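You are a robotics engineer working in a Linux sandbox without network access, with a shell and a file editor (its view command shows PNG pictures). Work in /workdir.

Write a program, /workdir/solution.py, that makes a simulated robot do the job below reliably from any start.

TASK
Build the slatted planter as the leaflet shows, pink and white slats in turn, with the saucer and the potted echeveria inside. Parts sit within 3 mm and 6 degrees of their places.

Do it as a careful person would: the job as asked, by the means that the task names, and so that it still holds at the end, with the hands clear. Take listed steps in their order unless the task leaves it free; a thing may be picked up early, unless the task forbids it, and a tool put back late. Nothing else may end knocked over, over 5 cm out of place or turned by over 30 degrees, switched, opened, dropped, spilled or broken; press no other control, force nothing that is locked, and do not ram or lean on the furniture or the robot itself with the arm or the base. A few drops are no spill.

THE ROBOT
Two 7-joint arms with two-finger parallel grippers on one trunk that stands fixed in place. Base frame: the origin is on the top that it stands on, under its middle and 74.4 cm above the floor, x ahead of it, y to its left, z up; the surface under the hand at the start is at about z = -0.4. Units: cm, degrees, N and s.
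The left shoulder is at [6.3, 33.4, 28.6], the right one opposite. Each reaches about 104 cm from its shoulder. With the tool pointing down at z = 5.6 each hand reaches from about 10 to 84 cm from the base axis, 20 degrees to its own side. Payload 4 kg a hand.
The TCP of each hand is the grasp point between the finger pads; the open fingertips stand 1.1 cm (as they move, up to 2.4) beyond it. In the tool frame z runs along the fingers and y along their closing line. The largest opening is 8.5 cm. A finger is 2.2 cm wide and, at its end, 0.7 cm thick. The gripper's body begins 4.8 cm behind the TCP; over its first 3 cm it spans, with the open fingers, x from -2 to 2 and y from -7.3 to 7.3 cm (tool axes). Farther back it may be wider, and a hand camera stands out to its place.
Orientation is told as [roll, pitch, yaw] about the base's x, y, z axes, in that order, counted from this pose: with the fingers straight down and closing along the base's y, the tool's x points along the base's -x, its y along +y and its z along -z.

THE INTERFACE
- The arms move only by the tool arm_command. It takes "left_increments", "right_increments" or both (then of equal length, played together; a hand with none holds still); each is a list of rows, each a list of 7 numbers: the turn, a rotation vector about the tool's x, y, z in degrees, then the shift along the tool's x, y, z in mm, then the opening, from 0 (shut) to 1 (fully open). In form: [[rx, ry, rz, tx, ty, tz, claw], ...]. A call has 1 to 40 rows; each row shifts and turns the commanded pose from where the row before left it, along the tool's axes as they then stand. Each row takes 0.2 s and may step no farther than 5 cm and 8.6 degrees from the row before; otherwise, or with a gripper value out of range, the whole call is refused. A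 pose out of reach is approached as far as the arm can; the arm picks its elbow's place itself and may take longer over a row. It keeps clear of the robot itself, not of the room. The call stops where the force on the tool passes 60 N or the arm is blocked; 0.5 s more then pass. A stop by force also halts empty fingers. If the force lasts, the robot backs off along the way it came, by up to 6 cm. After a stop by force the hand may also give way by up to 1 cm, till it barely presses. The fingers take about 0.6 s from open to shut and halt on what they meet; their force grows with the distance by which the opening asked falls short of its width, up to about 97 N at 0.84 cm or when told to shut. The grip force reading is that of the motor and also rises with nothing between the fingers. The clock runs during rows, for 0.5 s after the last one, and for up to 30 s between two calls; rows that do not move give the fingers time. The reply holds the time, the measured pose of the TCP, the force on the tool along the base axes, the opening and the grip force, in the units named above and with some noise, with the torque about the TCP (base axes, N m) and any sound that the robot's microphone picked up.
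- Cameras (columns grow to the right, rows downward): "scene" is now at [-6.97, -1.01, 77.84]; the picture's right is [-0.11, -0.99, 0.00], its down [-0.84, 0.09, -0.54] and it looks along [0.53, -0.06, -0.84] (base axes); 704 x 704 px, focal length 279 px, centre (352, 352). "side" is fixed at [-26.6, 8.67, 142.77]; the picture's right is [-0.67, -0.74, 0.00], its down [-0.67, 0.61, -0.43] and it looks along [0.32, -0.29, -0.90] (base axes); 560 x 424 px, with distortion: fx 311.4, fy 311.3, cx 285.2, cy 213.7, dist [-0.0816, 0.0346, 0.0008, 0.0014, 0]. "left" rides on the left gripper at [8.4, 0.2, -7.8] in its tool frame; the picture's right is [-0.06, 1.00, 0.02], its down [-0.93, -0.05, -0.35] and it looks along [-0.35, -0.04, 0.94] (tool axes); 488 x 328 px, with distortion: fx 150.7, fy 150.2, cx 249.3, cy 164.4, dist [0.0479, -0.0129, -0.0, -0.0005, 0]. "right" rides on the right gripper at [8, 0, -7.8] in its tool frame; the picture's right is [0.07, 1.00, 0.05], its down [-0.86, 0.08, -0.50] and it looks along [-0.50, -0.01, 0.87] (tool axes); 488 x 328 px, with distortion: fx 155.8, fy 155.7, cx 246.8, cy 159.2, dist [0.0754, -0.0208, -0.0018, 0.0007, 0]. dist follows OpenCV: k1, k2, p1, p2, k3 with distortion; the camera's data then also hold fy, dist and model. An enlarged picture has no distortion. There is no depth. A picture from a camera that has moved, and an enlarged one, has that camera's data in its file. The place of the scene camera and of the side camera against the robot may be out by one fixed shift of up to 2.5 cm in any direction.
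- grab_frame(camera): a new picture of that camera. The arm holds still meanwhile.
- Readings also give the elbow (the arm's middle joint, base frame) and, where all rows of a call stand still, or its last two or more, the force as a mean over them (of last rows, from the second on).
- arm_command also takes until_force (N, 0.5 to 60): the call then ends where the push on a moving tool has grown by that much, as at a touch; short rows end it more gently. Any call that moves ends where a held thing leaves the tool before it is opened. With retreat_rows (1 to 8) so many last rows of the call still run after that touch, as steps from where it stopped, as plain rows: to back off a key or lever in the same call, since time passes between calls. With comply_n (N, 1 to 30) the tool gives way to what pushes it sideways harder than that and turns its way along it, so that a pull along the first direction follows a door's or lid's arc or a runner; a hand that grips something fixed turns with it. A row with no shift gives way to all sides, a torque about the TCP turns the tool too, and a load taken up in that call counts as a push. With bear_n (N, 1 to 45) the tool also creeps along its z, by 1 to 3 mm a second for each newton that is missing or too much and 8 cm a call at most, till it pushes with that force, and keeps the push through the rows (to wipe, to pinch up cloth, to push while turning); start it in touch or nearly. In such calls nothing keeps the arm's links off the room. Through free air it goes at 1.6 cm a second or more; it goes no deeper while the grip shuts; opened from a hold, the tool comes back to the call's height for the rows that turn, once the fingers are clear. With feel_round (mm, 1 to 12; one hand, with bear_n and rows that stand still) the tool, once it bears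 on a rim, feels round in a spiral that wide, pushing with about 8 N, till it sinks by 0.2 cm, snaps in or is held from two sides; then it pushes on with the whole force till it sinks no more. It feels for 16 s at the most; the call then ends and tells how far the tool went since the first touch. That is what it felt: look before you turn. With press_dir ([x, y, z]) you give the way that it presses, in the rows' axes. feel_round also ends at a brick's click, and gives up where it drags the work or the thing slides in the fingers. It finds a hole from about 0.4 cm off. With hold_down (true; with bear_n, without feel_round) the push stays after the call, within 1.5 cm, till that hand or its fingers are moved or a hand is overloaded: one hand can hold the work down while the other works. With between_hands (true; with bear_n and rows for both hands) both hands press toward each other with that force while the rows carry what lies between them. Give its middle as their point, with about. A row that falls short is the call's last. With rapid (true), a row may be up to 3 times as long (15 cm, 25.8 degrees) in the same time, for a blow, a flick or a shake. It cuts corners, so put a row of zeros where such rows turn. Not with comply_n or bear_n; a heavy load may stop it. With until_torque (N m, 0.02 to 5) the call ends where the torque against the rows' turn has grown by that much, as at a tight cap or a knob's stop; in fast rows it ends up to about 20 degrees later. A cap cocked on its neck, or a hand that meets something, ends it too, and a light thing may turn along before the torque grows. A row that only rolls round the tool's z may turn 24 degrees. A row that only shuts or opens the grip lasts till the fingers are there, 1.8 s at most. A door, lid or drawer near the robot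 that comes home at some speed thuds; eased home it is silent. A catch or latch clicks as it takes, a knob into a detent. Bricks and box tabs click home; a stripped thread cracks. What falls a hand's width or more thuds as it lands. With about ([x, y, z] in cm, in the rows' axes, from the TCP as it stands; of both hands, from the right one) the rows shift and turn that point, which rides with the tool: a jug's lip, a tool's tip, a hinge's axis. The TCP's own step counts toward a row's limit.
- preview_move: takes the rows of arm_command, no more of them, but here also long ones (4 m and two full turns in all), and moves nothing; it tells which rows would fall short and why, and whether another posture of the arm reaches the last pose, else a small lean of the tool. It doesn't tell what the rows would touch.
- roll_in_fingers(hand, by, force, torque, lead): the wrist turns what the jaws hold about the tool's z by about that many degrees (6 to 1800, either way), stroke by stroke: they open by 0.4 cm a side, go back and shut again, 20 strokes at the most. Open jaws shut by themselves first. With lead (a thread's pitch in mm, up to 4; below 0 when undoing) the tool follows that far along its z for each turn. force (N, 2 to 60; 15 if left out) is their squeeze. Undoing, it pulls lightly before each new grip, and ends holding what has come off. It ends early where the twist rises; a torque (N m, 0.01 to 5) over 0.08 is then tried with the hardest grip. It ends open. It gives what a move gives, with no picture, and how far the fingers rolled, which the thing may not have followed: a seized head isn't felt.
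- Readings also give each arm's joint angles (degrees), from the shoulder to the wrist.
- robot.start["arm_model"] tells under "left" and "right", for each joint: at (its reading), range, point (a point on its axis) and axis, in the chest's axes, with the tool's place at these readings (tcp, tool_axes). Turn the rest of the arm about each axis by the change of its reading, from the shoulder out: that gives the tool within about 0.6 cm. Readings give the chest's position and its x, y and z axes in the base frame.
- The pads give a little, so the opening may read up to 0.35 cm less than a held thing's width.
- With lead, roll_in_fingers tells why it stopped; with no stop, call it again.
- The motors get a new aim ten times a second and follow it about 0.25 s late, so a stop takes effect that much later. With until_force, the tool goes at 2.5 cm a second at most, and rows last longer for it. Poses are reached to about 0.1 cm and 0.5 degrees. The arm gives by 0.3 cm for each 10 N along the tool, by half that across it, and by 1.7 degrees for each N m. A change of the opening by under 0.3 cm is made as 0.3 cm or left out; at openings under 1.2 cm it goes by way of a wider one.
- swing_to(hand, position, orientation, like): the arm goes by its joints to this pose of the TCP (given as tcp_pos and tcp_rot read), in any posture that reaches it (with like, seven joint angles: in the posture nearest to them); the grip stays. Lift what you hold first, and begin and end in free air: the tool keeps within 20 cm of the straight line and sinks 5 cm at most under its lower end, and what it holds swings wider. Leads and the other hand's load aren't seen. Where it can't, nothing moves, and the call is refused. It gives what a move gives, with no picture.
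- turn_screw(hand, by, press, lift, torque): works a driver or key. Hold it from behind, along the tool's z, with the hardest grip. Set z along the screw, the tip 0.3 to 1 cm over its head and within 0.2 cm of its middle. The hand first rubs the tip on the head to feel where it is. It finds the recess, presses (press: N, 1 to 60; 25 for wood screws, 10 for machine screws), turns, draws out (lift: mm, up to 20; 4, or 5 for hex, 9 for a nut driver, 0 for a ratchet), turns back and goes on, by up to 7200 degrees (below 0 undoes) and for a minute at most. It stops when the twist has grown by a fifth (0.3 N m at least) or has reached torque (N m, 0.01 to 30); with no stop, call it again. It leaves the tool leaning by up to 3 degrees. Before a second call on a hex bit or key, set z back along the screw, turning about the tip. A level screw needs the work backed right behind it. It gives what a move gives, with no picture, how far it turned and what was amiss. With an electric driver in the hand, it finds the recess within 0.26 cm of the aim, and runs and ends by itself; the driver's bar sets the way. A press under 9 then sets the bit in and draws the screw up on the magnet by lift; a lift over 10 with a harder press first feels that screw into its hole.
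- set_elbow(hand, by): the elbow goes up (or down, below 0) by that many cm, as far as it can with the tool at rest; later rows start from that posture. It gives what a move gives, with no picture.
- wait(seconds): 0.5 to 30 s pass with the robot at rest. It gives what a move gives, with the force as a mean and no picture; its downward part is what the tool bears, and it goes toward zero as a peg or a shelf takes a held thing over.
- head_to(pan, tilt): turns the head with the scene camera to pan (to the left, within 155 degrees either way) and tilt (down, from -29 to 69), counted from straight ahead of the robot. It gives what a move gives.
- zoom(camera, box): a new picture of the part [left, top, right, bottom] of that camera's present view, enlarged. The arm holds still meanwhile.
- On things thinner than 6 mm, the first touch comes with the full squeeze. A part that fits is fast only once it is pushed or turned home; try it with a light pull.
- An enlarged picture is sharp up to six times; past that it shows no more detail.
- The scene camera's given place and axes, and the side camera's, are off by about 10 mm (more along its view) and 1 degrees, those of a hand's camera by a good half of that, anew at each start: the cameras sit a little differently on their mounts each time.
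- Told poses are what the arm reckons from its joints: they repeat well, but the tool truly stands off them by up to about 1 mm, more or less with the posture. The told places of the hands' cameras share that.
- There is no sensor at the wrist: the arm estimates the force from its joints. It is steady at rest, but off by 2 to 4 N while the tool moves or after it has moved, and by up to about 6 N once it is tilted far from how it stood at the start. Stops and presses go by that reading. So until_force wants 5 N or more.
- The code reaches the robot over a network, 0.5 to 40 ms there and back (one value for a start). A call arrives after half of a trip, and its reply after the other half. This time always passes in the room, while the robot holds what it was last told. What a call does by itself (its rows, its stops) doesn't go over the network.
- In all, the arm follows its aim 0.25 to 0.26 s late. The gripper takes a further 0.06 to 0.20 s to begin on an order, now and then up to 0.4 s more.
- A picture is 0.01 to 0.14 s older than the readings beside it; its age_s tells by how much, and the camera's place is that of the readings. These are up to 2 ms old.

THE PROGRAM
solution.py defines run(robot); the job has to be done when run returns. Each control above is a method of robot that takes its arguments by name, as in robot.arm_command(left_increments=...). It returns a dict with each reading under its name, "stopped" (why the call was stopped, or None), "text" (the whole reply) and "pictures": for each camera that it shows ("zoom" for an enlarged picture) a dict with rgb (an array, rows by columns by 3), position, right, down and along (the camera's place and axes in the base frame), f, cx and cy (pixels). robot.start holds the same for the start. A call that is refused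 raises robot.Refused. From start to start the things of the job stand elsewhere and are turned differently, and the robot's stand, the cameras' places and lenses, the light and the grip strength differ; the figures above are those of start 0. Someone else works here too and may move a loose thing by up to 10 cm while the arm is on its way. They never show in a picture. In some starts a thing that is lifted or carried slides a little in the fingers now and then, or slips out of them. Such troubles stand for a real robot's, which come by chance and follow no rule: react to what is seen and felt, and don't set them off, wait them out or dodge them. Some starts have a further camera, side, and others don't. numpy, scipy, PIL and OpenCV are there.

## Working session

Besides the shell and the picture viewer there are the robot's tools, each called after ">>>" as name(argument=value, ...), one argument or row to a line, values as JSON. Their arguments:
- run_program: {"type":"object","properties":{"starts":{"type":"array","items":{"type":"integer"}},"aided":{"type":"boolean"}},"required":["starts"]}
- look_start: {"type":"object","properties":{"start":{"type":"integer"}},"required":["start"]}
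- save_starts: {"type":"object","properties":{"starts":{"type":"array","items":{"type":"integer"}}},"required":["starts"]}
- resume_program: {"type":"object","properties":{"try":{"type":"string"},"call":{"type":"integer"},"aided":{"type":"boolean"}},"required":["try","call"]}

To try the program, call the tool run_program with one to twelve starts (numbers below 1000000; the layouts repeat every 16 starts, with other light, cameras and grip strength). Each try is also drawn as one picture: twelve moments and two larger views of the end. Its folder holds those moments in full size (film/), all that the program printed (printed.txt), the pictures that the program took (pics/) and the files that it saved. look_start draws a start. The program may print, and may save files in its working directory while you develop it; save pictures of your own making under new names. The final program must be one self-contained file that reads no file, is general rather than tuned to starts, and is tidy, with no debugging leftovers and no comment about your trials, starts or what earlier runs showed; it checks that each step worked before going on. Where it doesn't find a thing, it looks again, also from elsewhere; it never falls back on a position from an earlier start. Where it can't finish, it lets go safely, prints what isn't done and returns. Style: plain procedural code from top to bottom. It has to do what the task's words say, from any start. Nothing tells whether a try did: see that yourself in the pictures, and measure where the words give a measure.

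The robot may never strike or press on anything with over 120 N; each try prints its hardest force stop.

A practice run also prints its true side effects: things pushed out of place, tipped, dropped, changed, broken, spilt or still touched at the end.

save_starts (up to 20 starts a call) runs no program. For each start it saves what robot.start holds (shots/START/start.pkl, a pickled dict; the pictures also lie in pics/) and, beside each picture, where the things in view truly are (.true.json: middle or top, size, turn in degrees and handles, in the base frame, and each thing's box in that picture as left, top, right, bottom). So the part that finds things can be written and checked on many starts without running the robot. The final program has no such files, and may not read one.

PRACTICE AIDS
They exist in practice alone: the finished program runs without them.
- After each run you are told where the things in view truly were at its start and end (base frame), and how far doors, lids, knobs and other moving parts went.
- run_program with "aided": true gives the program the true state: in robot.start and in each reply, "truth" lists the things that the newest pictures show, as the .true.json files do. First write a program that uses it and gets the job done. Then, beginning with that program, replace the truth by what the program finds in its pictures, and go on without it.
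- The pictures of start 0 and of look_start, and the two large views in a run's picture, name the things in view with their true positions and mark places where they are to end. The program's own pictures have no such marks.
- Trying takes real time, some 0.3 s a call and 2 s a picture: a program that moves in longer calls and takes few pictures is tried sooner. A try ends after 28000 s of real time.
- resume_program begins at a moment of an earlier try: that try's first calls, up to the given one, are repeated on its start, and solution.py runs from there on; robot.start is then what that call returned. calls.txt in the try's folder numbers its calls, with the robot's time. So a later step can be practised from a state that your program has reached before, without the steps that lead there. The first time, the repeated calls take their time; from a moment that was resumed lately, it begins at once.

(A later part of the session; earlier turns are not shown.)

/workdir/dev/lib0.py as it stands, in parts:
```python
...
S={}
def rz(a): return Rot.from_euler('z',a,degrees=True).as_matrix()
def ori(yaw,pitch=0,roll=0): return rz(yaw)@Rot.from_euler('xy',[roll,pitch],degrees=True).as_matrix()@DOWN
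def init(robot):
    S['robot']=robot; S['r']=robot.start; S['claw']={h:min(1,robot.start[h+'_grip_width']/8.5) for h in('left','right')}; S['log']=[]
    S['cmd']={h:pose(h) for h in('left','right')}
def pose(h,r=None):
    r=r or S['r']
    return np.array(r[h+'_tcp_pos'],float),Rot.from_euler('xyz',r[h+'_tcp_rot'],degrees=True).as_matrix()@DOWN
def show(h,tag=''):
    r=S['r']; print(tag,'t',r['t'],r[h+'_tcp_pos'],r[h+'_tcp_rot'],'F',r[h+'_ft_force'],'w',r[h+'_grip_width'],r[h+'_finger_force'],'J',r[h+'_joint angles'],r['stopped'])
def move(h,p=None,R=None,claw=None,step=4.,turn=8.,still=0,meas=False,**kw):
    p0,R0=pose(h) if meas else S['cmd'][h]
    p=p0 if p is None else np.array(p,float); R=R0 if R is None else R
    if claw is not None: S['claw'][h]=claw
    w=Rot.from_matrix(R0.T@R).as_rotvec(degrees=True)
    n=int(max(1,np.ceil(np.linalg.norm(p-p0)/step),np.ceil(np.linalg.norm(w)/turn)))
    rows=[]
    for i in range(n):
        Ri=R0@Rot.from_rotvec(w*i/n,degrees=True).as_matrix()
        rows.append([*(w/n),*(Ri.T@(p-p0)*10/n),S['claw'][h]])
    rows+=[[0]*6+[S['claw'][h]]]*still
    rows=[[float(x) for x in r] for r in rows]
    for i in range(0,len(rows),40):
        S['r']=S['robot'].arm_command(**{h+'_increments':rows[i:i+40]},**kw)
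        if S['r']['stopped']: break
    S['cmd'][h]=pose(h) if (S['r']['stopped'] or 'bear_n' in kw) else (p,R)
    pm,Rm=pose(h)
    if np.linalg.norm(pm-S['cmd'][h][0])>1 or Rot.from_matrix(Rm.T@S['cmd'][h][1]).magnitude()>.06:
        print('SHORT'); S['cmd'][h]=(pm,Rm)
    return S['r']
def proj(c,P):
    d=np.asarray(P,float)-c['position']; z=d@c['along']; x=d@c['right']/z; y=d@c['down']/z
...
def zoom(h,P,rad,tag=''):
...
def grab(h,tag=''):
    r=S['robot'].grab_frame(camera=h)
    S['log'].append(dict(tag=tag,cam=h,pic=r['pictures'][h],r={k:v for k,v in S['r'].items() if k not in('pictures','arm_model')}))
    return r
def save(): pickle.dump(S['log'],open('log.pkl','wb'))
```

```bash
cd /workdir; python3 - <<'E'
s=open('dev/lib0.py').read()
s=s.replace("""    return S['r']
def proj""","""    pm,Rm=pose(h)
    if np.linalg.norm(pm-S['cmd'][h][0])>1 or Rot.from_matrix(Rm.T@S['cmd'][h][1]).magnitude()>.06:
        print('SHORT'); S['cmd'][h]=(pm,Rm)
    return S['r']
def proj""")
open('dev/lib0.py','w').write(s)
E
cat > dev/e1.py <<'E'
def run(robot):
    init(robot)
    B=np.array([30.8,2.7,2.2])
    r=move('right',[36,2.7,12],ori(0))
    r=zoom('right',B,6.5)
    for yaw in(0,-45,-90,-135,-180,-225):
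        move('right',B+rz(yaw)@[3,0,8],ori(yaw)); show('right',B+rz(yaw)@[3,0,8])
        zoom('right',B,6.5)
    zoom('right',B+[3.7,0,0],1)
    zoom('right',B+[0,-3.7,0],1)
    move('right',[30,-10.2,14],ori(-180));show('right')
    move('right',[30,-10.2,5],claw=0.5);show('right')
    zoom('right',[25.6,-10.2,4.5],4)
    move('right',[30,-10.2,11],claw=1);show('right')
    move('right',[22,-10.2,10]);show('right')
    zoom('right',[25.6,-10.2,7.4],1)
    zoom('right',[25.6,-10.2,2],1)
    move('right',[25.6,-10.2,11],ori(-92),claw=0.3);show('right')
    zoom('right',[25.6,-10.2,7],1)
    move('right',[25.6,-10.2,7.2]);show('right')
    move('right',claw=0,still=2);show('right')
    grab('right')
    for i in range(4):
        move('right',[25.6,-10.2,7.2+.4*(i+1)],still=2);show('right')
    move('right',[25.6,-10.2,16]);show('right')
    move('right',[33,-3,20],ori(-180));show('right')
    zoom('right',[33,-3,17],3)
    move('left',[36,20,25],ori(-90));show('left')
    move('left',[33,5,19],ori(-90,-50));show('left')
    grab('left')
    zoom('left',[33,-3,17.5],4.5)
    zoom('left',[33,-3,14.5],1)
    move('right',[33,-3,20],ori(-225));show('right')
    zoom('left',[33,-3,17.5],4.5)
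    zoom('left',[33,-3,14.5],1)
    move('right',[33,-3,20],ori(-270));show('right')
    zoom('left',[33,-3,17.5],4.5)
    zoom('left',[33,-3,14.5],1)
    grab('scene')
    save()
E
cat dev/lib0.py dev/e1.py > solution.py
cat > dev/mont.py <<'E'
import sys,glob,os
from PIL import Image,ImageDraw
def mont(ims,labels=None,cols=3,out='/tmp/m.png',w=488,h=328):
    W=Image.new('RGB',(cols*w,((len(ims)+cols-1)//cols)*h))
    for i,im in enumerate(ims):
        if not isinstance(im,Image.Image): im=Image.fromarray(im)
        im=im.convert('RGB'); k=min(w/im.width,h/im.height); im=im.resize((int(im.width*k),int(im.height*k)),Image.LANCZOS)
        if labels: ImageDraw.Draw(im).text((3,3),str(labels[i]),fill=(255,255,0))
        W.paste(im,((i%cols)*w,(i//cols)*h))
    W.save(out)
if __name__=='__main__':
    d=sorted(glob.glob('/workdir/runs/'+sys.argv[1]+'*'))[-1]
    fs=[f for f in sorted(glob.glob(d+'/pics/*.png')) if not os.path.basename(f).startswith('000')]
    idx=eval(sys.argv[2]) if len(sys.argv)>2 else range(len(fs))
    fs=[fs[i] for i in idx]
    mont([Image.open(f) for f in fs],[f'{i} '+os.path.basename(f) for i,f in zip(idx,fs)],cols=int(sys.argv[3]) if len(sys.argv)>3 else 3)
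E
```

```text
(no output)
```

>>> run_program(
  starts=[0],
  aided=true,
)

```text
start 0: the program ran to its end; ended at 38 s after 47 calls; force stops 0; side effects: pc slat7 is still touched; picture: runs/004_start0/film.png
truly, at the start (base frame, cm): pink slat middle [26.5, 15.9, 4.3], turned 88.0 degrees; white slat middle [25.4, -14.2, 4.3], turned 88.0 degrees; pink slat middle [26.9, 28.0, 4.3], turned 88.0 degrees; white slat middle [26.8, 24.0, 4.3], turned 88.0 degrees; pink slat middle [25.1, -22.3, 4.3], turned 88.0 degrees; white slat middle [25.3, -18.2, 4.3], turned 88.0 degrees; pink slat middle [26.7, 20.0, 4.3], turned 88.0 degrees; white slat middle [25.6, -10.2, 4.3], turned 88.0 degrees; top ring middle [39.6, 21.5, 1.9], turned -119.0 degrees; drip saucer middle [34.9, -14.4, 1.6], turned 69.0 degrees; potted echeveria middle [32.6, -27.4, 5.7], turned 143.0 degrees; planter leaflet middle [61.6, 3.0, 12.9], turned -91.0 degrees; planter project board middle [34.6, 2.5, 0.8], turned -92.0 degrees; planter base middle [30.8, 2.7, 1.4], turned -92.0 degrees; yellow t-shirt middle [29.1, 58.4, 3.1], its own corners (two of the hem, then the upper outer ends) [[23.0, 56.2, -0.2], [28.2, 60.7, -0.2], [39.6, 56.9, -0.2], [31.4, 54.4, -0.3]], the middle of its top edge [30.6, 56.2, 7.3], 17% lying open
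truly, at the end (base frame, cm): pink slat middle [26.5, 15.9, 4.3], turned 88.0 degrees; white slat middle [25.4, -14.2, 4.3], turned 88.0 degrees; pink slat middle [26.9, 28.0, 4.3], turned 88.0 degrees; white slat middle [26.8, 24.0, 4.3], turned 88.0 degrees; pink slat middle [25.1, -22.3, 4.3], turned 88.0 degrees; white slat middle [25.3, -18.2, 4.3], turned 88.0 degrees; pink slat middle [26.7, 20.0, 4.3], turned 88.0 degrees; white slat middle [33.0, -2.9, 17.1], turned -90.0 degrees; top ring middle [39.6, 21.5, 1.9], turned -119.0 degrees; drip saucer middle [29.7, -18.7, 1.6], turned 67.0 degrees; potted echeveria middle [32.6, -27.4, 5.7], turned 143.0 degrees; planter base middle [30.8, 2.7, 1.4], turned -92.0 degrees; planter project board middle [34.6, 2.5, 0.8], turned -92.0 degrees; planter leaflet middle [61.6, 3.0, 12.9], turned -91.0 degrees
.19] [0.0, -0.1, -180.0] F [0.0, -0.9, 0.0] w 8.51 0.1 J [69.4, 30.6, 15.5, 109.2, -11.9, 41.8, -47.0] None
[28.67867966  4.82132034 10.2       ] t 11.3 [28.68, 4.79, 10.19] [-0.1, -0.1, 134.8] F [0.1, -0.4, 0.9] w 8.51 0.1 J [78.4, 34.3, 28.8, 105.3, -22.3, 45.9, -83.2] None
 t 13.1 [30.01, -10.24, 14.0] [-0.4, 0.0, 179.9] F [0.8, -0.3, 0.8] w 8.51 0.2 J [58.8, 17.4, 19.7, 122.6, -9.3, 41.1, -33.1] None
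 t 14.2 [30.04, -10.24, 4.92] [0.0, -0.1, -180.0] F [-0.2, 0.6, 1.5] w 4.2 0.0 J [53.0, 30.4, 13.0, 127.7, -16.7, 23.5, -26.2] None
 t 15.6 [30.01, -10.27, 11.02] [-0.2, 0.0, -180.0] F [-0.1, 0.1, -0.1] w 8.51 0.0 J [57.1, 21.4, 17.9, 124.8, -11.5, 35.2, -30.9] None
 t 16.7 [22.0, -10.21, 10.03] [-0.2, 0.2, -179.9] F [0.6, -0.5, 0.6] w 8.51 0.0 J [70.2, 18.0, 19.1, 134.5, -12.1, 28.8, -41.3] None
 t 19.4 [25.63, -10.16, 10.93] [0.2, 0.1, -92.2] F [0.4, -0.5, 1.5] w 2.6 0.0 J [44.7, 18.6, -5.5, 129.4, 3.5, 31.9, 34.9] None
 t 20.1 [25.6, -10.25, 7.14] [0.0, -0.1, -92.2] F [-1.1, -0.3, 2.1] w 2.6 0.9 J [45.5, 24.7, -4.6, 131.7, 5.0, 23.8, 33.5] None
 t 21.6 [25.6, -10.21, 7.18] [0.1, 0.0, -92.2] F [-0.7, -0.8, 1.3] w 0.55 94.8 J [45.5, 24.6, -4.7, 131.7, 4.9, 23.9, 33.5] None
 t 22.7 [25.6, -10.17, 7.6] [0.1, 0.0, -92.2] F [-0.3, -0.7, 0.3] w 0.55 94.7 J [45.4, 24.0, -4.8, 131.4, 4.9, 24.8, 33.5] None
 t 23.8 [25.58, -10.2, 8.04] [0.1, -0.1, -92.2] F [0.5, -0.3, 0.9] w 0.55 94.7 J [46.4, 23.1, -3.5, 131.2, 3.4, 25.7, 35.1] None
 t 24.9 [25.61, -10.19, 8.43] [0.1, 0.0, -92.2] F [-0.6, -0.1, -0.5] w 0.55 94.6 J [46.3, 22.5, -3.7, 130.9, 3.3, 26.6, 35.2] None
 t 26.0 [25.6, -10.19, 8.79] [0.1, -0.1, -92.2] F [-1.0, -0.8, 0.3] w 0.55 94.5 J [46.2, 21.9, -3.8, 130.7, 3.2, 27.4, 35.2] None
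 t 26.9 [25.59, -10.17, 16.03] [0.1, 0.0, -92.2] F [-1.1, -0.2, -0.3] w 0.55 94.4 J [44.5, 11.8, -5.5, 124.8, 1.7, 43.4, 36.7] None
 t 29.8 [32.98, -2.98, 19.96] [-0.1, 0.1, -179.8] F [0.4, -0.7, 0.4] w 0.55 94.3 J [57.6, 19.5, 12.9, 104.2, -5.1, 56.7, -42.4] None
 t 32.7 [35.98, 20.0, 25.11] [0.0, 0.1, -90.1] F [0.5, 1.7, 0.1] w 8.51 0.1 J [71.6, 8.1, 55.0, 112.1, -7.3, 63.5, -103.4] None
 t 34.8 [33.03, 4.98, 19.07] [0.2, -49.8, -89.9] F [-0.2, 2.7, 0.6] w 8.51 0.1 J [32.0, 22.0, 29.2, 136.9, -80.8, 61.3, -28.1] None
 t 36.5 [32.98, -2.96, 19.97] [-0.3, 0.0, 135.1] F [1.1, -1.2, 0.9] w 0.55 94.5 J [64.5, 19.9, 22.0, 104.7, -8.7, 56.8, -83.8] None
 t 38.2 [33.02, -2.98, 19.96] [0.1, 0.0, 90.0] F [0.6, -0.1, 1.5] w 0.55 94.6 J [71.3, 21.1, 31.6, 104.5, -12.9, 58.0, -124.6] None
```

```bash
cd /workdir; python3 dev/mont.py 004 "[1,4,7,8,9,10,11,12,13,14,15,16,17,19,20,21]" 4
```

```text
(no output)
```

View /tmp/m.png

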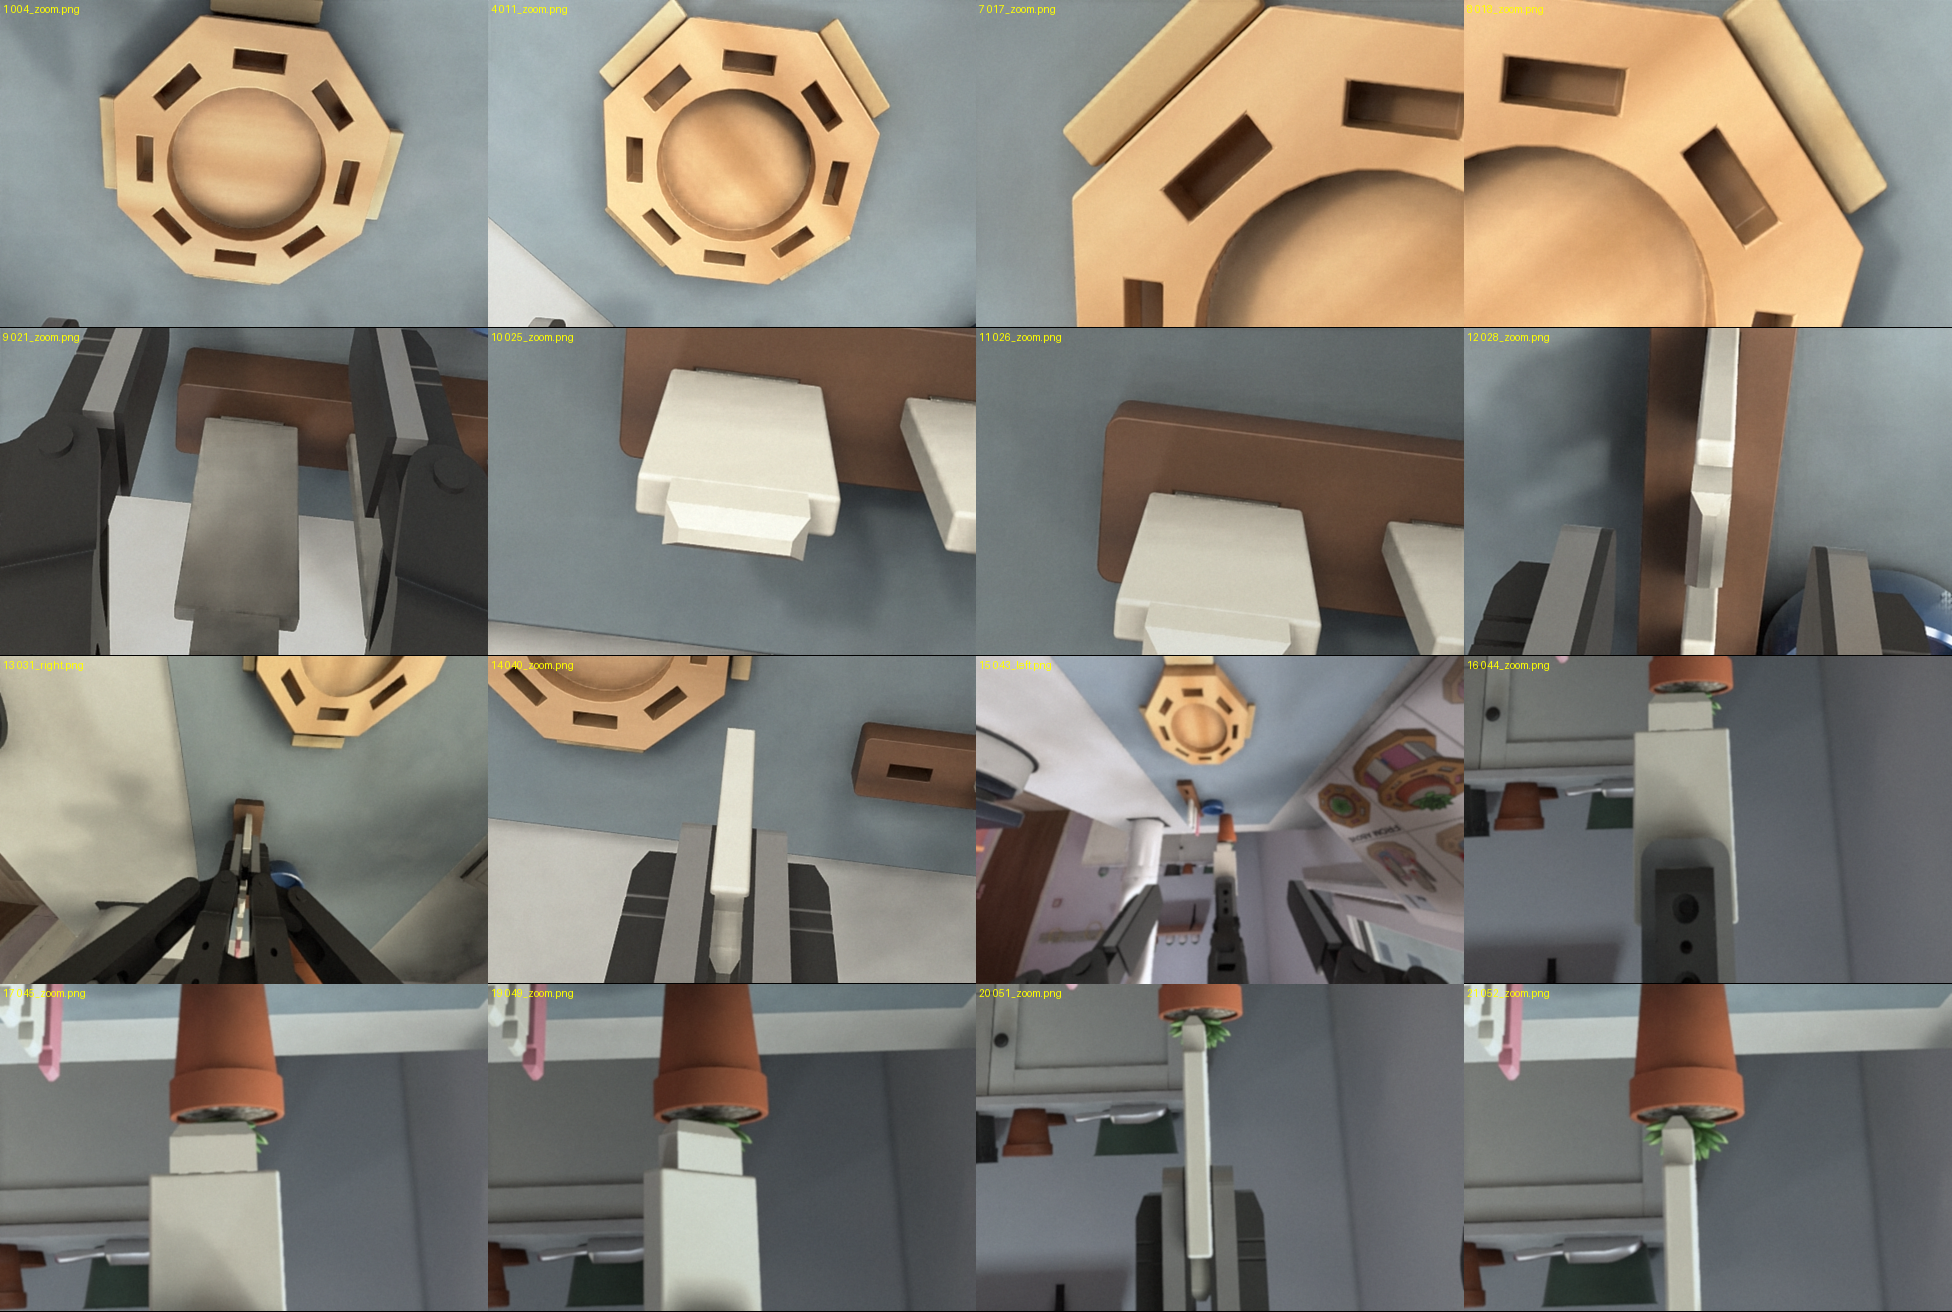

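```bash
cd /workdir; cat > dev/e2.py <<'E'
SIDE={'left':1,'right':-1}
def wrap(a,m=360): return (a+m/2)%m-m/2
def neutral(h,p): return np.degrees(np.arctan2(p[1]-33*SIDE[h],p[0]-6))+180*SIDE[h]
def near(y,ref,m): return ref+wrap(y-ref,m)
def park(h):
    p=[28,44*SIDE[h],27]; az=np.degrees(np.arctan2(11,22)); y=120*SIDE[h]
    S['r']=S['robot'].swing_to(hand=h,position=p,orientation=[0,0,y],like=[-az,0,0,120,0,60,180+az-120])
    S['cmd'][h]=(np.array(p,float),ori(y))
def home(h):
    move(h,[28,44*SIDE[h],27],ori(120*SIDE[h])); park(h)
def ext(w): return 2.4-1.3*(w/8.5)**2
def T(r,name,p):
    c=[x for x in r['truth'] if name in x['name']]
    return min(c,key=lambda x:np.linalg.norm(np.array(x['centre'])-p)) if c else None
def fine(h,p,R):
    move(h,p,R,still=1)
    for i in range(2):
        pm,Rm=pose(h)
        if np.linalg.norm((pm-p)[:2])<.03: break
        move(h,S['cmd'][h][0]+(p-pm),still=1)
def inhand(h,name,tag,off=(0,0,2.),rad=3):
    p,R=pose(h); r=zoom(h,p+R@off,rad,tag); S['log'][-1]['truth']=r['truth']
    t=T(r,name,p)
    if t is None: print('   ',tag,'NOT SEEN'); return None
    o=R.T@(np.array(t['centre'])-p); print('   ',tag,S['r']['t'],o.round(2),'tilt',t['tilt'],'w',S['r'][h+'_grip_width']); return o
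def Z(h,P,rad,tag):
    r=zoom(h,P,rad,tag); S['log'][-1]['truth']=r['truth']; return r
def run(robot):
    try: job(robot)
    finally: save(); print('.\n'*1200)
def job(robot):
    init(robot)
    for h in SIDE: park(h); show(h)
    robot.head_to(pan=0,tilt=60)
    r=grab('scene','over'); S['first']=dict(robot.start); S['first']['pictures']=dict(robot.start['pictures'],scene=r['pictures']['scene'])
    t=T(r,'planter base',0); B=np.array(t['centre'][:2]+[t['foot_top_z'][1]]); b=wrap(t['yaw'],90)
    s=T(r,'project board',0)['size'][0]/80; z0=t['foot_top_z'][0]
    slats=[x for x in r['truth'] if 'slat' in x['name']]
    Z('scene',T(r,'leaflet',0)['centre'],25,'leaflet')
    Z('scene',[35,0,0],48,'board')
    for h in('left','right'):
        for yaw,tilt,d in((50,0,9),(130,0,14),(210,0,9),(130,25,10),(130,-25,10)):
            y=yaw*SIDE[h]; R=ori(y,tilt)
            move(h,B+R@[-3,0,-d],R,still=1); Z(h,B,6.5,'calib')
        if h=='left': home(h)
    # saucer
    h='right'
    P=np.array(T(Z('scene',[35,0,0],48,'board'),'saucer',0)['centre'])
    for i in range(3):
        R=ori(b-180 if P[0]<42 else b-90)
        move(h,[P[0],P[1],15],R,still=1); r=Z(h,P,5,'saucer')
        t=T(r,'saucer',0) or T(grab(h),'saucer',0); Q=np.array(t['centre'])
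        if np.linalg.norm(Q-P)<.3: break
        P=Q
    zt=z0+1.25*s+ext(5.6*s)
    move(h,[P[0],P[1],zt+2],claw=.85); fine(h,np.array([P[0],P[1],zt]),R); inhand(h,'saucer','saucer_pre',rad=4)
    move(h,claw=(5.55*s-.35)/8.5,still=2); show(h,'saucer grip')
    move(h,[P[0],P[1],13]); inhand(h,'saucer','saucer_held',rad=4)
    move(h,[B[0],B[1],13]); move(h,[B[0],B[1],zt+2.4],still=1); o=inhand(h,'saucer','saucer_hover',rad=6)
    if o is not None and np.linalg.norm(o)<4:
        d=R@o; fine(h,np.array([B[0]-d[0],B[1]-d[1],zt+2.2]),R)
        move(h,S['cmd'][h][0]-[0,0,2],step=.2,until_force=8); show(h,'saucer down %.2f'%(pose(h)[0][2]-zt))
    move(h,claw=.85); move(h,[B[0],B[1],16]); Z(h,B,6.5,'saucer_done')
    for col,ks in(('pink',[0,2,4,6]),('white',[1,3,5,7])):
        todo=sorted([x for x in slats if col in x['name']],key=lambda x:-SIDE[h]*x['centre'][1])
        for t,k in zip(todo,ks):
            P=np.array(t['centre']); g='left' if P[1]>B[1] else 'right'
            if g!=h: home(h); h=g
            print(col,k,h)
            R=ori(b+90*SIDE[h]); top=t['foot_top_z'][1]; G=np.array([P[0],P[1],top+.1])
            move(h,G+R@[-6,0,-7.5]-rz(b)@[7,0,0],R,claw=.3,still=1); Z(h,P,4,'slat_side')
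            move(h,G+[0,0,4],still=1); Z(h,P,4,'slat_pre')
            fine(h,G,R); move(h,claw=0,still=1); inhand(h,'slat','slat_grip')
            move(h,G+[0,0,7.5],step=2.5); inhand(h,'slat','slat_lift')
            p=B+rz(b)@[-9,0,13.5]; move(h,p,still=1); Z('scene',p-[0,0,6],10,'slat_show')
            Q=B+rz(b+45*k)@[RS*s,0,0]; R=ori(near(b+45*k+90,112*SIDE[h],180))
            move(h,Q+[0,0,13.5],R); fine(h,Q+[0,0,6.8*s+.1+1.0],R)
            o=inhand(h,'slat','slat_hover'); Z(h,B,6.5,'base_hover')
            if S['r'][h+'_grip_width']<.3: print('LOST'); move(h,Q+[0,0,14]); Z('scene',[35,0,0],48,'lost'); continue
            move(h,S['cmd'][h][0]-[0,0,2.6],step=.3,until_force=8); print('    depth %.2f'%(Q[2]+6.8*s+.1-pose(h)[0][2]),S['r'][h+'_ft_force'],S['r']['stopped'])
            move(h,claw=.17); move(h,Q+[0,0,14],step=3); r=Z(h,B+[0,0,3],7,'slat_done'); t=T(r,'slat',Q+[0,0,2.4])
            print('    placed',(rz(-b-45*k)@(np.array(t['centre'])-B)/s).round(2),t['tilt'])
    if h!='left': home(h); h='left'
    else: home(h)
    P=np.array(T(Z('scene',[35,0,0],48,'board'),'top ring',0)['centre'])
    for i in range(3):
        move(h,[P[0],P[1],15],ori(120),claw=.45,still=1); r=Z(h,P,6.5,'ring')
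        t=T(r,'top ring',0) or T(grab(h),'top ring',0); Q=np.array(t['centre'])
        if np.linalg.norm(Q-P)<.3: break
        P=Q
    y=near(t['yaw'],b+170,45); R=ori(y); top=t['foot_top_z'][1]
    G=np.array([P[0],P[1],top-1.0*s+ext(2)])-R@[0,4.03*s,0]
    move(h,G+[0,0,10],R,still=1); Z(h,P,6.5,'ring')
    fine(h,G,R); inhand(h,'top ring','ring_pre',(0,4,1.5),6); move(h,claw=.15,still=2); show(h,'ring grip')
    move(h,G+[0,0,10],step=2.5); inhand(h,'top ring','ring_held',(0,4,1.5),6)
    R=ori(b+135); ztop=B[2]+5.8*s
    Q=np.array([B[0],B[1],ztop+ext(2)+1.0])-R@[0,4.03*s,0]
    move(h,Q+[0,0,2],R); fine(h,Q,R); o=inhand(h,'top ring','ring_hover',(0,4,4),7); Z('scene',B,10,'ring_show')
    if S['r'][h+'_grip_width']>1.5:
        move(h,S['cmd'][h][0]-[0,0,2.8],step=.2,until_force=8); show(h,'ring down %.2f'%(Q[2]-pose(h)[0][2])); inhand(h,'top ring','ring_down',(0,4,1.5),6)
    move(h,claw=.4); move(h,Q+[0,0,7]); move(h,B+R@[-3,0,-15],still=1); r=Z(h,B+[0,0,4],7,'ring_done'); print(T(r,'top ring',0),B)
    home(h); h='right'
    P=np.array(T(Z('scene',[35,0,0],48,'board'),'echev',0)['centre'])
    for i in range(3):
        R=ori(b-180 if P[0]<42 else b-90)
        move(h,[P[0],P[1],18],R,claw=1,still=1); r=Z(h,P,6,'pot')
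        t=T(r,'echev',0) or T(grab(h),'echev',0); Q=np.array(t['centre'])
        if np.linalg.norm(Q-P)<.3: break
        P=Q
    move(h,np.array([P[0],P[1],18])+R@[-8,0,0],still=1); Z(h,P,5,'pot'); move(h,[P[0],P[1],16])
    zt=z0+(POT-1.0)*s+ext(5.4*s)
    fine(h,np.array([P[0],P[1],zt]),R); inhand(h,'echev','pot_pre',rad=5)
    move(h,claw=(5.4*s-.35)/8.5,still=2); show(h,'pot grip')
    move(h,[P[0],P[1],zt+9],step=2.5); inhand(h,'echev','pot_held',rad=5)
    move(h,[B[0],B[1],zt+9],still=1); o=inhand(h,'echev','pot_hover',(0,0,5),7); Z('scene',B+[0,0,8],10,'pot_show')
    if o is not None and np.linalg.norm(o)<6:
        d=R@o; fine(h,np.array([B[0]-d[0],B[1]-d[1],zt+8.5]),R)
        move(h,S['cmd'][h][0]-[0,0,8.5],step=.4,until_force=8); show(h,'pot down %.2f'%(pose(h)[0][2]-zt))
    move(h,claw=1); move(h,[B[0],B[1],21]); Z(h,B+[0,0,5],7,'pot_done'); home(h)
    r=Z('scene',B,10,'end')
    for x in r['truth']:
        if 'size' in x and np.linalg.norm(np.array(x['centre'])-B)<8: print(x['name'],(rz(-b)@(np.array(x['centre'])-B)/s).round(2),x['tilt'],((np.array(x['foot_top_z'])-B[2])/s).round(2))
RS=3.85; POT=8.4
E
cat dev/lib0.py dev/e2.py > solution.py
python3 - <<'E'
import pickle,sys,numpy as np,cv2
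sys.path.insert(0,'/workdir/dev')
from lib0 import *
L=pickle.load(open('/workdir/runs/004_start0/log.pkl','rb'))
ims=[]
for i in (1,3,5):
    c=L[i]['pic']; g=np.arange(-300,300)*.02+.01
    X,Y=np.meshgrid(g,g); P=np.stack([X,Y,0*X],-1)@rz(-2).T+[30.8,2.7,2.2]
    uv=(proj(c,P)-.5).astype('f4'); im=cv2.remap(c['rgb'],uv[...,0],uv[...,1],cv2.INTER_CUBIC)
    for k in range(0,600,50): cv2.line(im,(k,295),(k,305),(255,0,0)); cv2.line(im,(295,k),(305,k),(255,0,0))
    ims.append(im)
cv2.imwrite('/tmp/m.png',np.hstack(ims)[...,::-1])
c=L[17]['pic']
for z in (6,7,8,8.5,9,10,10.8): print(z,proj(c,[32.6,-27.4,z]))
E
```

```text
6 [239.92911929  75.9475225 ]
7 [240.75319376  95.67791325]
8 [241.58971251 115.7062508 ]
8.5 [242.01272691 125.83426665]
9 [242.43895956 136.0393354 ]
10 [243.30122763 156.68417581]
10.8 [244.00061972 173.42936028]
```

View /tmp/m.png

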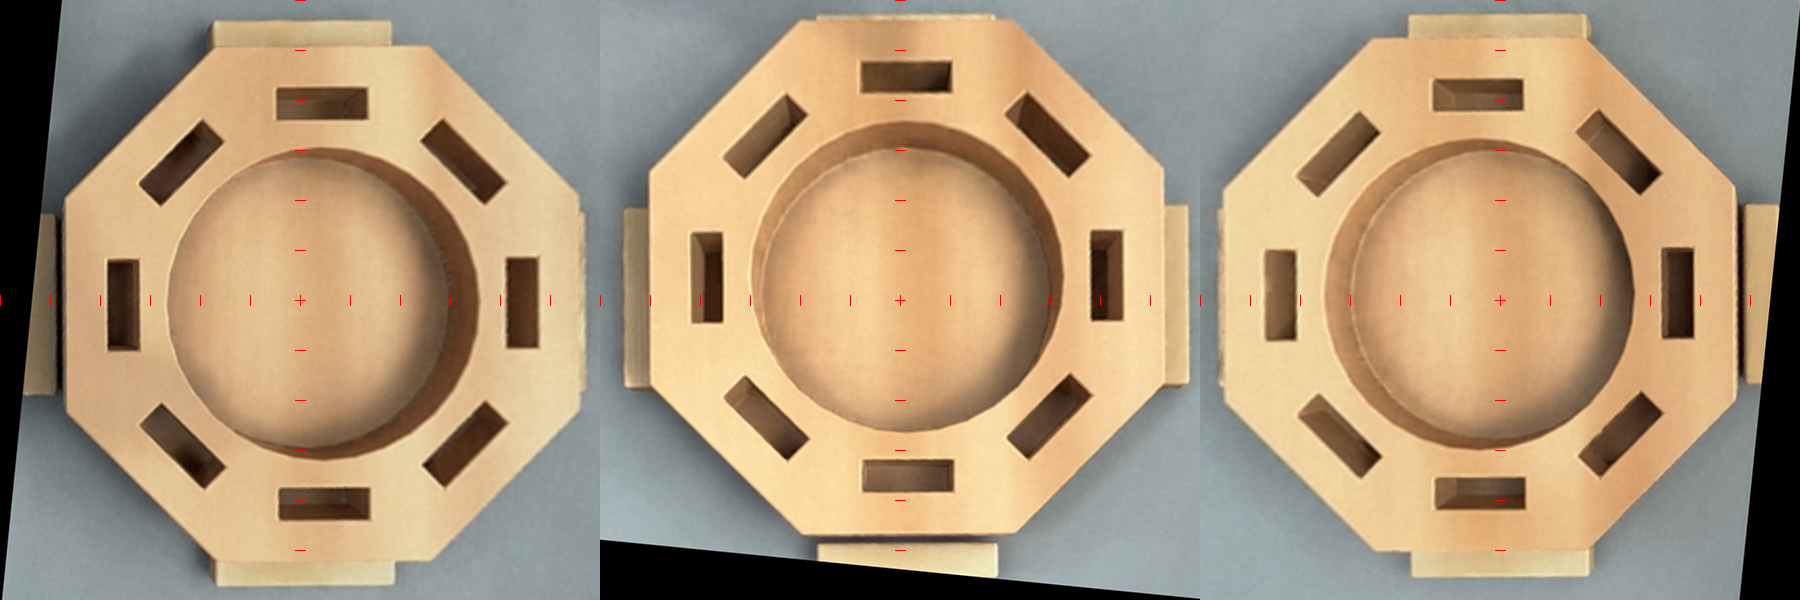

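```bash
cd /workdir; sed -i 's/^RS=3.85; POT=8.4/RS=3.92; POT=8.0/' dev/e2.py; sed -i "s/print('.\\\\n'\*1200)/print(' '*3000)/" dev/e2.py; grep -n finally dev/e2.py; cat dev/lib0.py dev/e2.py > solution.py
```

```text
30:    finally: save(); print(' '*3000)
```

>>> run_program(
  starts=[0],
  aided=true,
)

```text
start 0: the program crashed; ended at 17 s after 4 calls; force stops 0; side effects: none; picture: runs/005_start0/film.png
truly, at the start (base frame, cm): pink slat middle [26.5, 15.9, 4.3], turned 88.0 degrees; white slat middle [25.4, -14.2, 4.3], turned 88.0 degrees; pink slat middle [26.9, 28.0, 4.3], turned 88.0 degrees; white slat middle [26.8, 24.0, 4.3], turned 88.0 degrees; pink slat middle [25.1, -22.3, 4.3], turned 88.0 degrees; white slat middle [25.3, -18.2, 4.3], turned 88.0 degrees; pink slat middle [26.7, 20.0, 4.3], turned 88.0 degrees; white slat middle [25.6, -10.2, 4.3], turned 88.0 degrees; top ring middle [39.6, 21.5, 1.9], turned -119.0 degrees; drip saucer middle [34.9, -14.4, 1.6], turned 69.0 degrees; potted echeveria middle [32.6, -27.4, 5.7], turned 143.0 degrees; planter leaflet middle [61.6, 3.0, 12.9], turned -91.0 degrees; planter project board middle [34.6, 2.5, 0.8], turned -92.0 degrees; planter base middle [30.8, 2.7, 1.4], turned -92.0 degrees; yellow t-shirt middle [29.1, 58.4, 3.1], its own corners (two of the hem, then the upper outer ends) [[23.0, 56.2, -0.2], [28.2, 60.7, -0.2], [39.6, 56.9, -0.2], [31.4, 54.4, -0.3]], the middle of its top edge [30.6, 56.2, 7.3], 17% lying open
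truly, at the end (base frame, cm): pink slat middle [26.5, 15.9, 4.3], turned 88.0 degrees; white slat middle [25.4, -14.2, 4.3], turned 88.0 degrees; pink slat middle [26.9, 28.0, 4.3], turned 88.0 degrees; white slat middle [26.8, 24.0, 4.3], turned 88.0 degrees; pink slat middle [25.1, -22.3, 4.3], turned 88.0 degrees; white slat middle [25.3, -18.2, 4.3], turned 88.0 degrees; pink slat middle [26.7, 20.0, 4.3], turned 88.0 degrees; white slat middle [25.6, -10.2, 4.3], turned 88.0 degrees; top ring middle [39.6, 21.5, 1.9], turned -119.0 degrees; drip saucer middle [34.9, -14.4, 1.6], turned 69.0 degrees; potted echeveria middle [32.6, -27.4, 5.7], turned 143.0 degrees; yellow t-shirt middle [29.1, 58.4, 3.1], its own corners (two of the hem, then the upper outer ends) [[23.0, 56.2, -0.2], [28.2, 60.7, -0.2], [39.6, 56.9, -0.2], [31.4, 54.4, -0.3]], the middle of its top edge [30.6, 56.2, 7.3], 17% lying open
                                                                                                                                                                                                                                                                                                                                                                                                                                                                                                                                                                                                                                                                                                                                                                                                                                                                                                                                                                                                                                                                                                                                                                                                                                                                                                                                                                                                                                                                                                                                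                                                                                                                                                                                                                                                                                                                                                                                                                                                                          
Traceback (most recent call last):
  File "solution.py", line 90, in run
    try: job(robot)
         ~~~^^^^^^^
  File "solution.py", line 97, in job
    t=T(r,'planter base',0); B=np.array(t['centre'][:2]+[t['foot_top_z'][1]]); b=wrap(t['yaw'],90)
                                        ~^^^^^^^^^^
TypeError: 'NoneType' object is not subscriptable
```

```bash
cd /workdir; d=$(ls -d runs/* | tail -1); cat $d/printed.txt | cut -c1-200; du -sh $d; df -h . | tail -1
```

```text
 t 12.3 [27.99, 43.99, 26.99] [-0.2, 0.0, 120.2] F [1.7, 2.3, -1.3] w 8.51 0.2 J [-20.3, -6.2, 5.9, 119.6, 0.7, 66.3, 85.6] None
 t 15.7 [28.0, -44.0, 26.98] [-0.2, 0.2, -120.0] F [-0.8, -1.3, 1.0] w 8.51 0.1 J [-23.2, -5.7, 3.5, 119.2, 0.2, 66.7, 86.6] None
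                                                                                                                                                                                                        
Traceback (most recent call last):
  File "solution.py", line 90, in run
    try: job(robot)
         ~~~^^^^^^^
  File "solution.py", line 97, in job
    t=T(r,'planter base',0); B=np.array(t['centre'][:2]+[t['foot_top_z'][1]]); b=wrap(t['yaw'],90)
                                        ~^^^^^^^^^^
TypeError: 'NoneType' object is not subscriptable
6.9M	runs/005_start0
/dev/vda        252G  1.5G   80G   2% /
```

View /workdir/runs/005_start0/pics/004_scene.png

```text
The path /workdir/runs/005_start0/pics/004_scene.png does not exist. Please provide a valid path.
```

```bash
cd /workdir; ls runs/005_start0/pics; cat runs/005_start0/calls.txt; python3 -c "
import pickle
L=pickle.load(open('runs/005_start0/log.pkl','rb')); print([x['name'] for x in L[0]['r']['truth']])"
```

```text
000_left.json
000_left.png
000_right.json
000_right.png
000_scene.json
000_scene.png
000_side.json
000_side.png
005_scene.json
005_scene.png
1 12.3 s swing_to
2 15.7 s swing_to
3 16.8 s head_to
4 16.8 s grab_frame
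['pink slat', 'white slat', 'pink slat', 'white slat', 'pink slat', 'white slat', 'pink slat', 'white slat', 'top ring', 'drip saucer', 'potted echeveria', 'yellow t-shirt']
```

View /workdir/runs/005_start0/pics/005_scene.png

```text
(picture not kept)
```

```bash
cd /workdir; python3 - <<'E'
s=open('dev/e2.py').read()
s=s.replace("    t=T(r,'planter base',0);","    r=robot.start\n    t=T(r,'planter base',0);")
s=s.replace("print(' '*3000)","print('\\n'*3000)")
open('dev/e2.py','w').write(s)
E
cat dev/lib0.py dev/e2.py > solution.py
```

```text
(no output)
```

>>> run_program(
  starts=[0],
  aided=true,
)

```text
start 0: the program crashed; ended at 37 s after 18 calls; force stops 0; side effects: none; picture: runs/006_start0/film.png
truly, at the start (base frame, cm): pink slat middle [26.5, 15.9, 4.3], turned 88.0 degrees; white slat middle [25.4, -14.2, 4.3], turned 88.0 degrees; pink slat middle [26.9, 28.0, 4.3], turned 88.0 degrees; white slat middle [26.8, 24.0, 4.3], turned 88.0 degrees; pink slat middle [25.1, -22.3, 4.3], turned 88.0 degrees; white slat middle [25.3, -18.2, 4.3], turned 88.0 degrees; pink slat middle [26.7, 20.0, 4.3], turned 88.0 degrees; white slat middle [25.6, -10.2, 4.3], turned 88.0 degrees; top ring middle [39.6, 21.5, 1.9], turned -119.0 degrees; drip saucer middle [34.9, -14.4, 1.6], turned 69.0 degrees; potted echeveria middle [32.6, -27.4, 5.7], turned 143.0 degrees; planter leaflet middle [61.6, 3.0, 12.9], turned -91.0 degrees; planter project board middle [34.6, 2.5, 0.8], turned -92.0 degrees; planter base middle [30.8, 2.7, 1.4], turned -92.0 degrees; yellow t-shirt middle [29.1, 58.4, 3.1], its own corners (two of the hem, then the upper outer ends) [[23.0, 56.2, -0.2], [28.2, 60.7, -0.2], [39.6, 56.9, -0.2], [31.4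, 54.4, -0.3]], the middle of its top edge [30.6, 56.2, 7.3], 17% lying open
truly, at the end (base frame, cm): pink slat middle [26.5, 15.9, 4.3], turned 88.0 degrees; white slat middle [25.4, -14.2, 4.3], turned 88.0 degrees; pink slat middle [26.9, 28.0, 4.3], turned 88.0 degrees; white slat middle [26.8, 24.0, 4.3], turned 88.0 degrees; pink slat middle [25.1, -22.3, 4.3], turned 88.0 degrees; white slat middle [25.3, -18.2, 4.3], turned 88.0 degrees; pink slat middle [26.7, 20.0, 4.3], turned 88.0 degrees; white slat middle [25.6, -10.2, 4.3], turned 88.0 degrees; top ring middle [39.6, 21.5, 1.9], turned -119.0 degrees; drip saucer middle [34.9, -14.4, 1.6], turned 69.0 degrees; potted echeveria middle [32.6, -27.4, 5.7], turned 143.0 degrees; yellow t-shirt middle [29.1, 58.4, 3.1], its own corners (two of the hem, then the upper outer ends) [[23.0, 56.2, -0.2], [28.2, 60.7, -0.2], [39.6, 56.9, -0.2], [31.4, 54.4, -0.3]], the middle of its top edge [30.6, 56.2, 7.3], 17% lying open



















































































































































































































































































































































































































































































































































































































































































































































































































































































































































































































































































































































































































































































































































































































































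










































Traceback (most recent call last):
  File "solution.py", line 90, in run
    try: job(robot)
         ~~~^^^^^^^
  File "solution.py", line 107, in job
    if h=='left': home(h)
                  ~~~~^^^
  File "solution.py", line 71, in home
    move(h,[28,44*SIDE[h],27],ori(120*SIDE[h])); park(h)
                                                 ~~~~^^^
  File "solution.py", line 68, in park
    S['r']=S['robot'].swing_to(hand=h,position=p,orientation=[0,0,y],like=[-az,0,0,120,0,60,180+az-120])
           ~~~~~~~~~~~~~~~~~~~^^^^^^^^^^^^^^^^^^^^^^^^^^^^^^^^^^^^^^^^^^^^^^^^^^^^^^^^^^^^^^^^^^^^^^^^^^
Refused: it found no way there; nothing moved
```

```bash
cd /workdir; d=$(ls -d runs/* | tail -1); grep . $d/printed.txt | cut -c1-200; du -sh $d
```

```text
 t 12.3 [27.99, 43.99, 26.99] [-0.2, 0.0, 120.2] F [1.7, 2.3, -1.3] w 8.51 0.2 J [-20.3, -6.2, 5.9, 119.6, 0.7, 66.3, 85.6] None
 t 15.7 [28.0, -44.0, 26.98] [-0.2, 0.2, -120.0] F [-0.8, -1.3, 1.0] w 8.51 0.1 J [-23.2, -5.7, 3.5, 119.2, 0.2, 66.7, 86.6] None
SHORT
Traceback (most recent call last):
  File "solution.py", line 90, in run
    try: job(robot)
         ~~~^^^^^^^
  File "solution.py", line 107, in job
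    if h=='left': home(h)
                  ~~~~^^^
  File "solution.py", line 71, in home
    move(h,[28,44*SIDE[h],27],ori(120*SIDE[h])); park(h)
                                                 ~~~~^^^
  File "solution.py", line 68, in park
    S['r']=S['robot'].swing_to(hand=h,position=p,orientation=[0,0,y],like=[-az,0,0,120,0,60,180+az-120])
           ~~~~~~~~~~~~~~~~~~~^^^^^^^^^^^^^^^^^^^^^^^^^^^^^^^^^^^^^^^^^^^^^^^^^^^^^^^^^^^^^^^^^^^^^^^^^^
Refused: it found no way there; nothing moved
15M	runs/006_start0
```

```bash
cd /workdir; python3 -c "
import pickle
L=pickle.load(open('runs/006_start0/log.pkl','rb'))
for l in L: print(l['tag'],l['r']['left_tcp_pos'],l['r']['left_tcp_rot'],l['r']['left_joint angles'],l['r']['stopped'])
print(L[-1]['r']['text'][-600:])"; cat runs/006_start0/calls.txt | tail -5
```

```text
over [28.0, 43.99, 26.99] [-0.2, 0.0, 120.3] [-20.3, -6.2, 5.9, 119.6, 0.7, 66.4, 85.6] None
leaflet [28.0, 43.99, 26.99] [-0.2, 0.0, 120.3] [-20.3, -6.2, 5.9, 119.6, 0.7, 66.4, 85.6] None
board [28.0, 43.99, 26.99] [-0.2, 0.0, 120.3] [-20.3, -6.2, 5.9, 119.6, 0.7, 66.4, 85.6] None
calib [32.76, 4.96, 11.12] [0.0, -0.2, 50.1] [26.5, 29.5, -27.5, 113.2, 20.3, 41.9, 63.7] None
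calib [28.9, 5.02, 16.17] [-0.2, 0.1, 130.2] [42.8, 18.7, -9.9, 114.5, 4.6, 47.1, -5.6] None
calib [28.21, 1.17, 11.26] [-0.1, 0.0, -150.1] [61.8, 26.3, 9.4, 114.0, -6.4, 40.2, -78.3] None
calib [26.65, 7.24, 10.16] [1.3, 22.7, 137.6] [1.5, 51.5, -85.9, 145.0, 94.4, 60.9, -109.6] None
calib [31.79, 1.53, 12.54] [0.3, -25.4, 129.9] [17.1, 68.8, -78.0, 82.1, 49.0, 99.6, -45.5] None
1
left_finger_force: 0.1
left_joint angles: [17.1, 68.8, -78.0, 82.1, 49.0, 99.6, -45.5]
left_elbow: [43.6, 22.49, 44.42]
right_tcp_pos: [28.02, -44.01, 26.99]
right_tcp_rot: [-0.3, 0.1, -119.9]
right_ft_force: [-0.1, -0.7, 0.7]
right_ft_torque: [0.2, 0.0, 0.05]
right_grip_width: 8.51
right_finger_force: 0.0
right_joint angles: [-23.2, -5.7, 3.4, 119.2, 0.2, 66.8, 86.6]
right_elbow: [2.01, -31.92, 70.49]
left joints allow a turn about the tool's z of: [230.0, -230.0]
chest position: [-0.01, 0.01, 28.56]
chest axes: [[1.0, 0.0, 0.0], [0.0, 1.0, 0.0], [0.0, 0.0, 1.0]]
head pan, tilt: [0.0, 60.1]
13 31.3 s arm_command
14 31.4 s zoom
15 33.6 s arm_command
16 33.6 s zoom
17 36.7 s arm_command
```

```bash
cd /workdir; python3 - <<'E'
s=open('dev/e2.py').read()
s=s.replace("ori(120*SIDE[h])); park(h)","ori(120*SIDE[h])); j=S['r'][h+'_joint angles']\n    try: S['r']=S['robot'].set_elbow(hand=h,by=10)\n    except Exception as e: print(e)\n    print('home',j,S['r'][h+'_joint angles'])")
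s=s.replace("[28,44*SIDE[h],27]","[36,44*SIDE[h],27]").replace("arctan2(11,22)","arctan2(11,30)").replace("like=[-az,0,0,120","like=[-az,10,0,110")
s=s.replace("""((50,0,9),(130,0,14),(210,0,9),(130,25,10),(130,-25,10)):
            y=yaw*SIDE[h]; R=ori(y,tilt)""","""((50,0,9),(130,0,16),(210,0,9),(130,-20,10),(130,0,8)):
            y=yaw*SIDE[h]; R=ori(y,tilt)""")
s=s.replace("""        if h=='left': home(h)
    # saucer""","""        for w in ((0,) if h=='left' else (0,2,4)):
            move(h,B+[0,0,2.5],claw=w/8.5,still=2); move(h,B+[0,0,0],step=.2,until_force=6); print('touch',w,(pose(h)[0][2]-B[2]).round(2),S['r'][h+'_ft_force'],S['r']['stopped']); move(h,B+[0,0,2.5])
        move(h,B+[0,0,14],claw=1); show(h)
        if h=='left': home(h)
    # saucer""")
open('dev/e2.py','w').write(s)
E
cat dev/lib0.py dev/e2.py > solution.py
```

```text
(no output)
```

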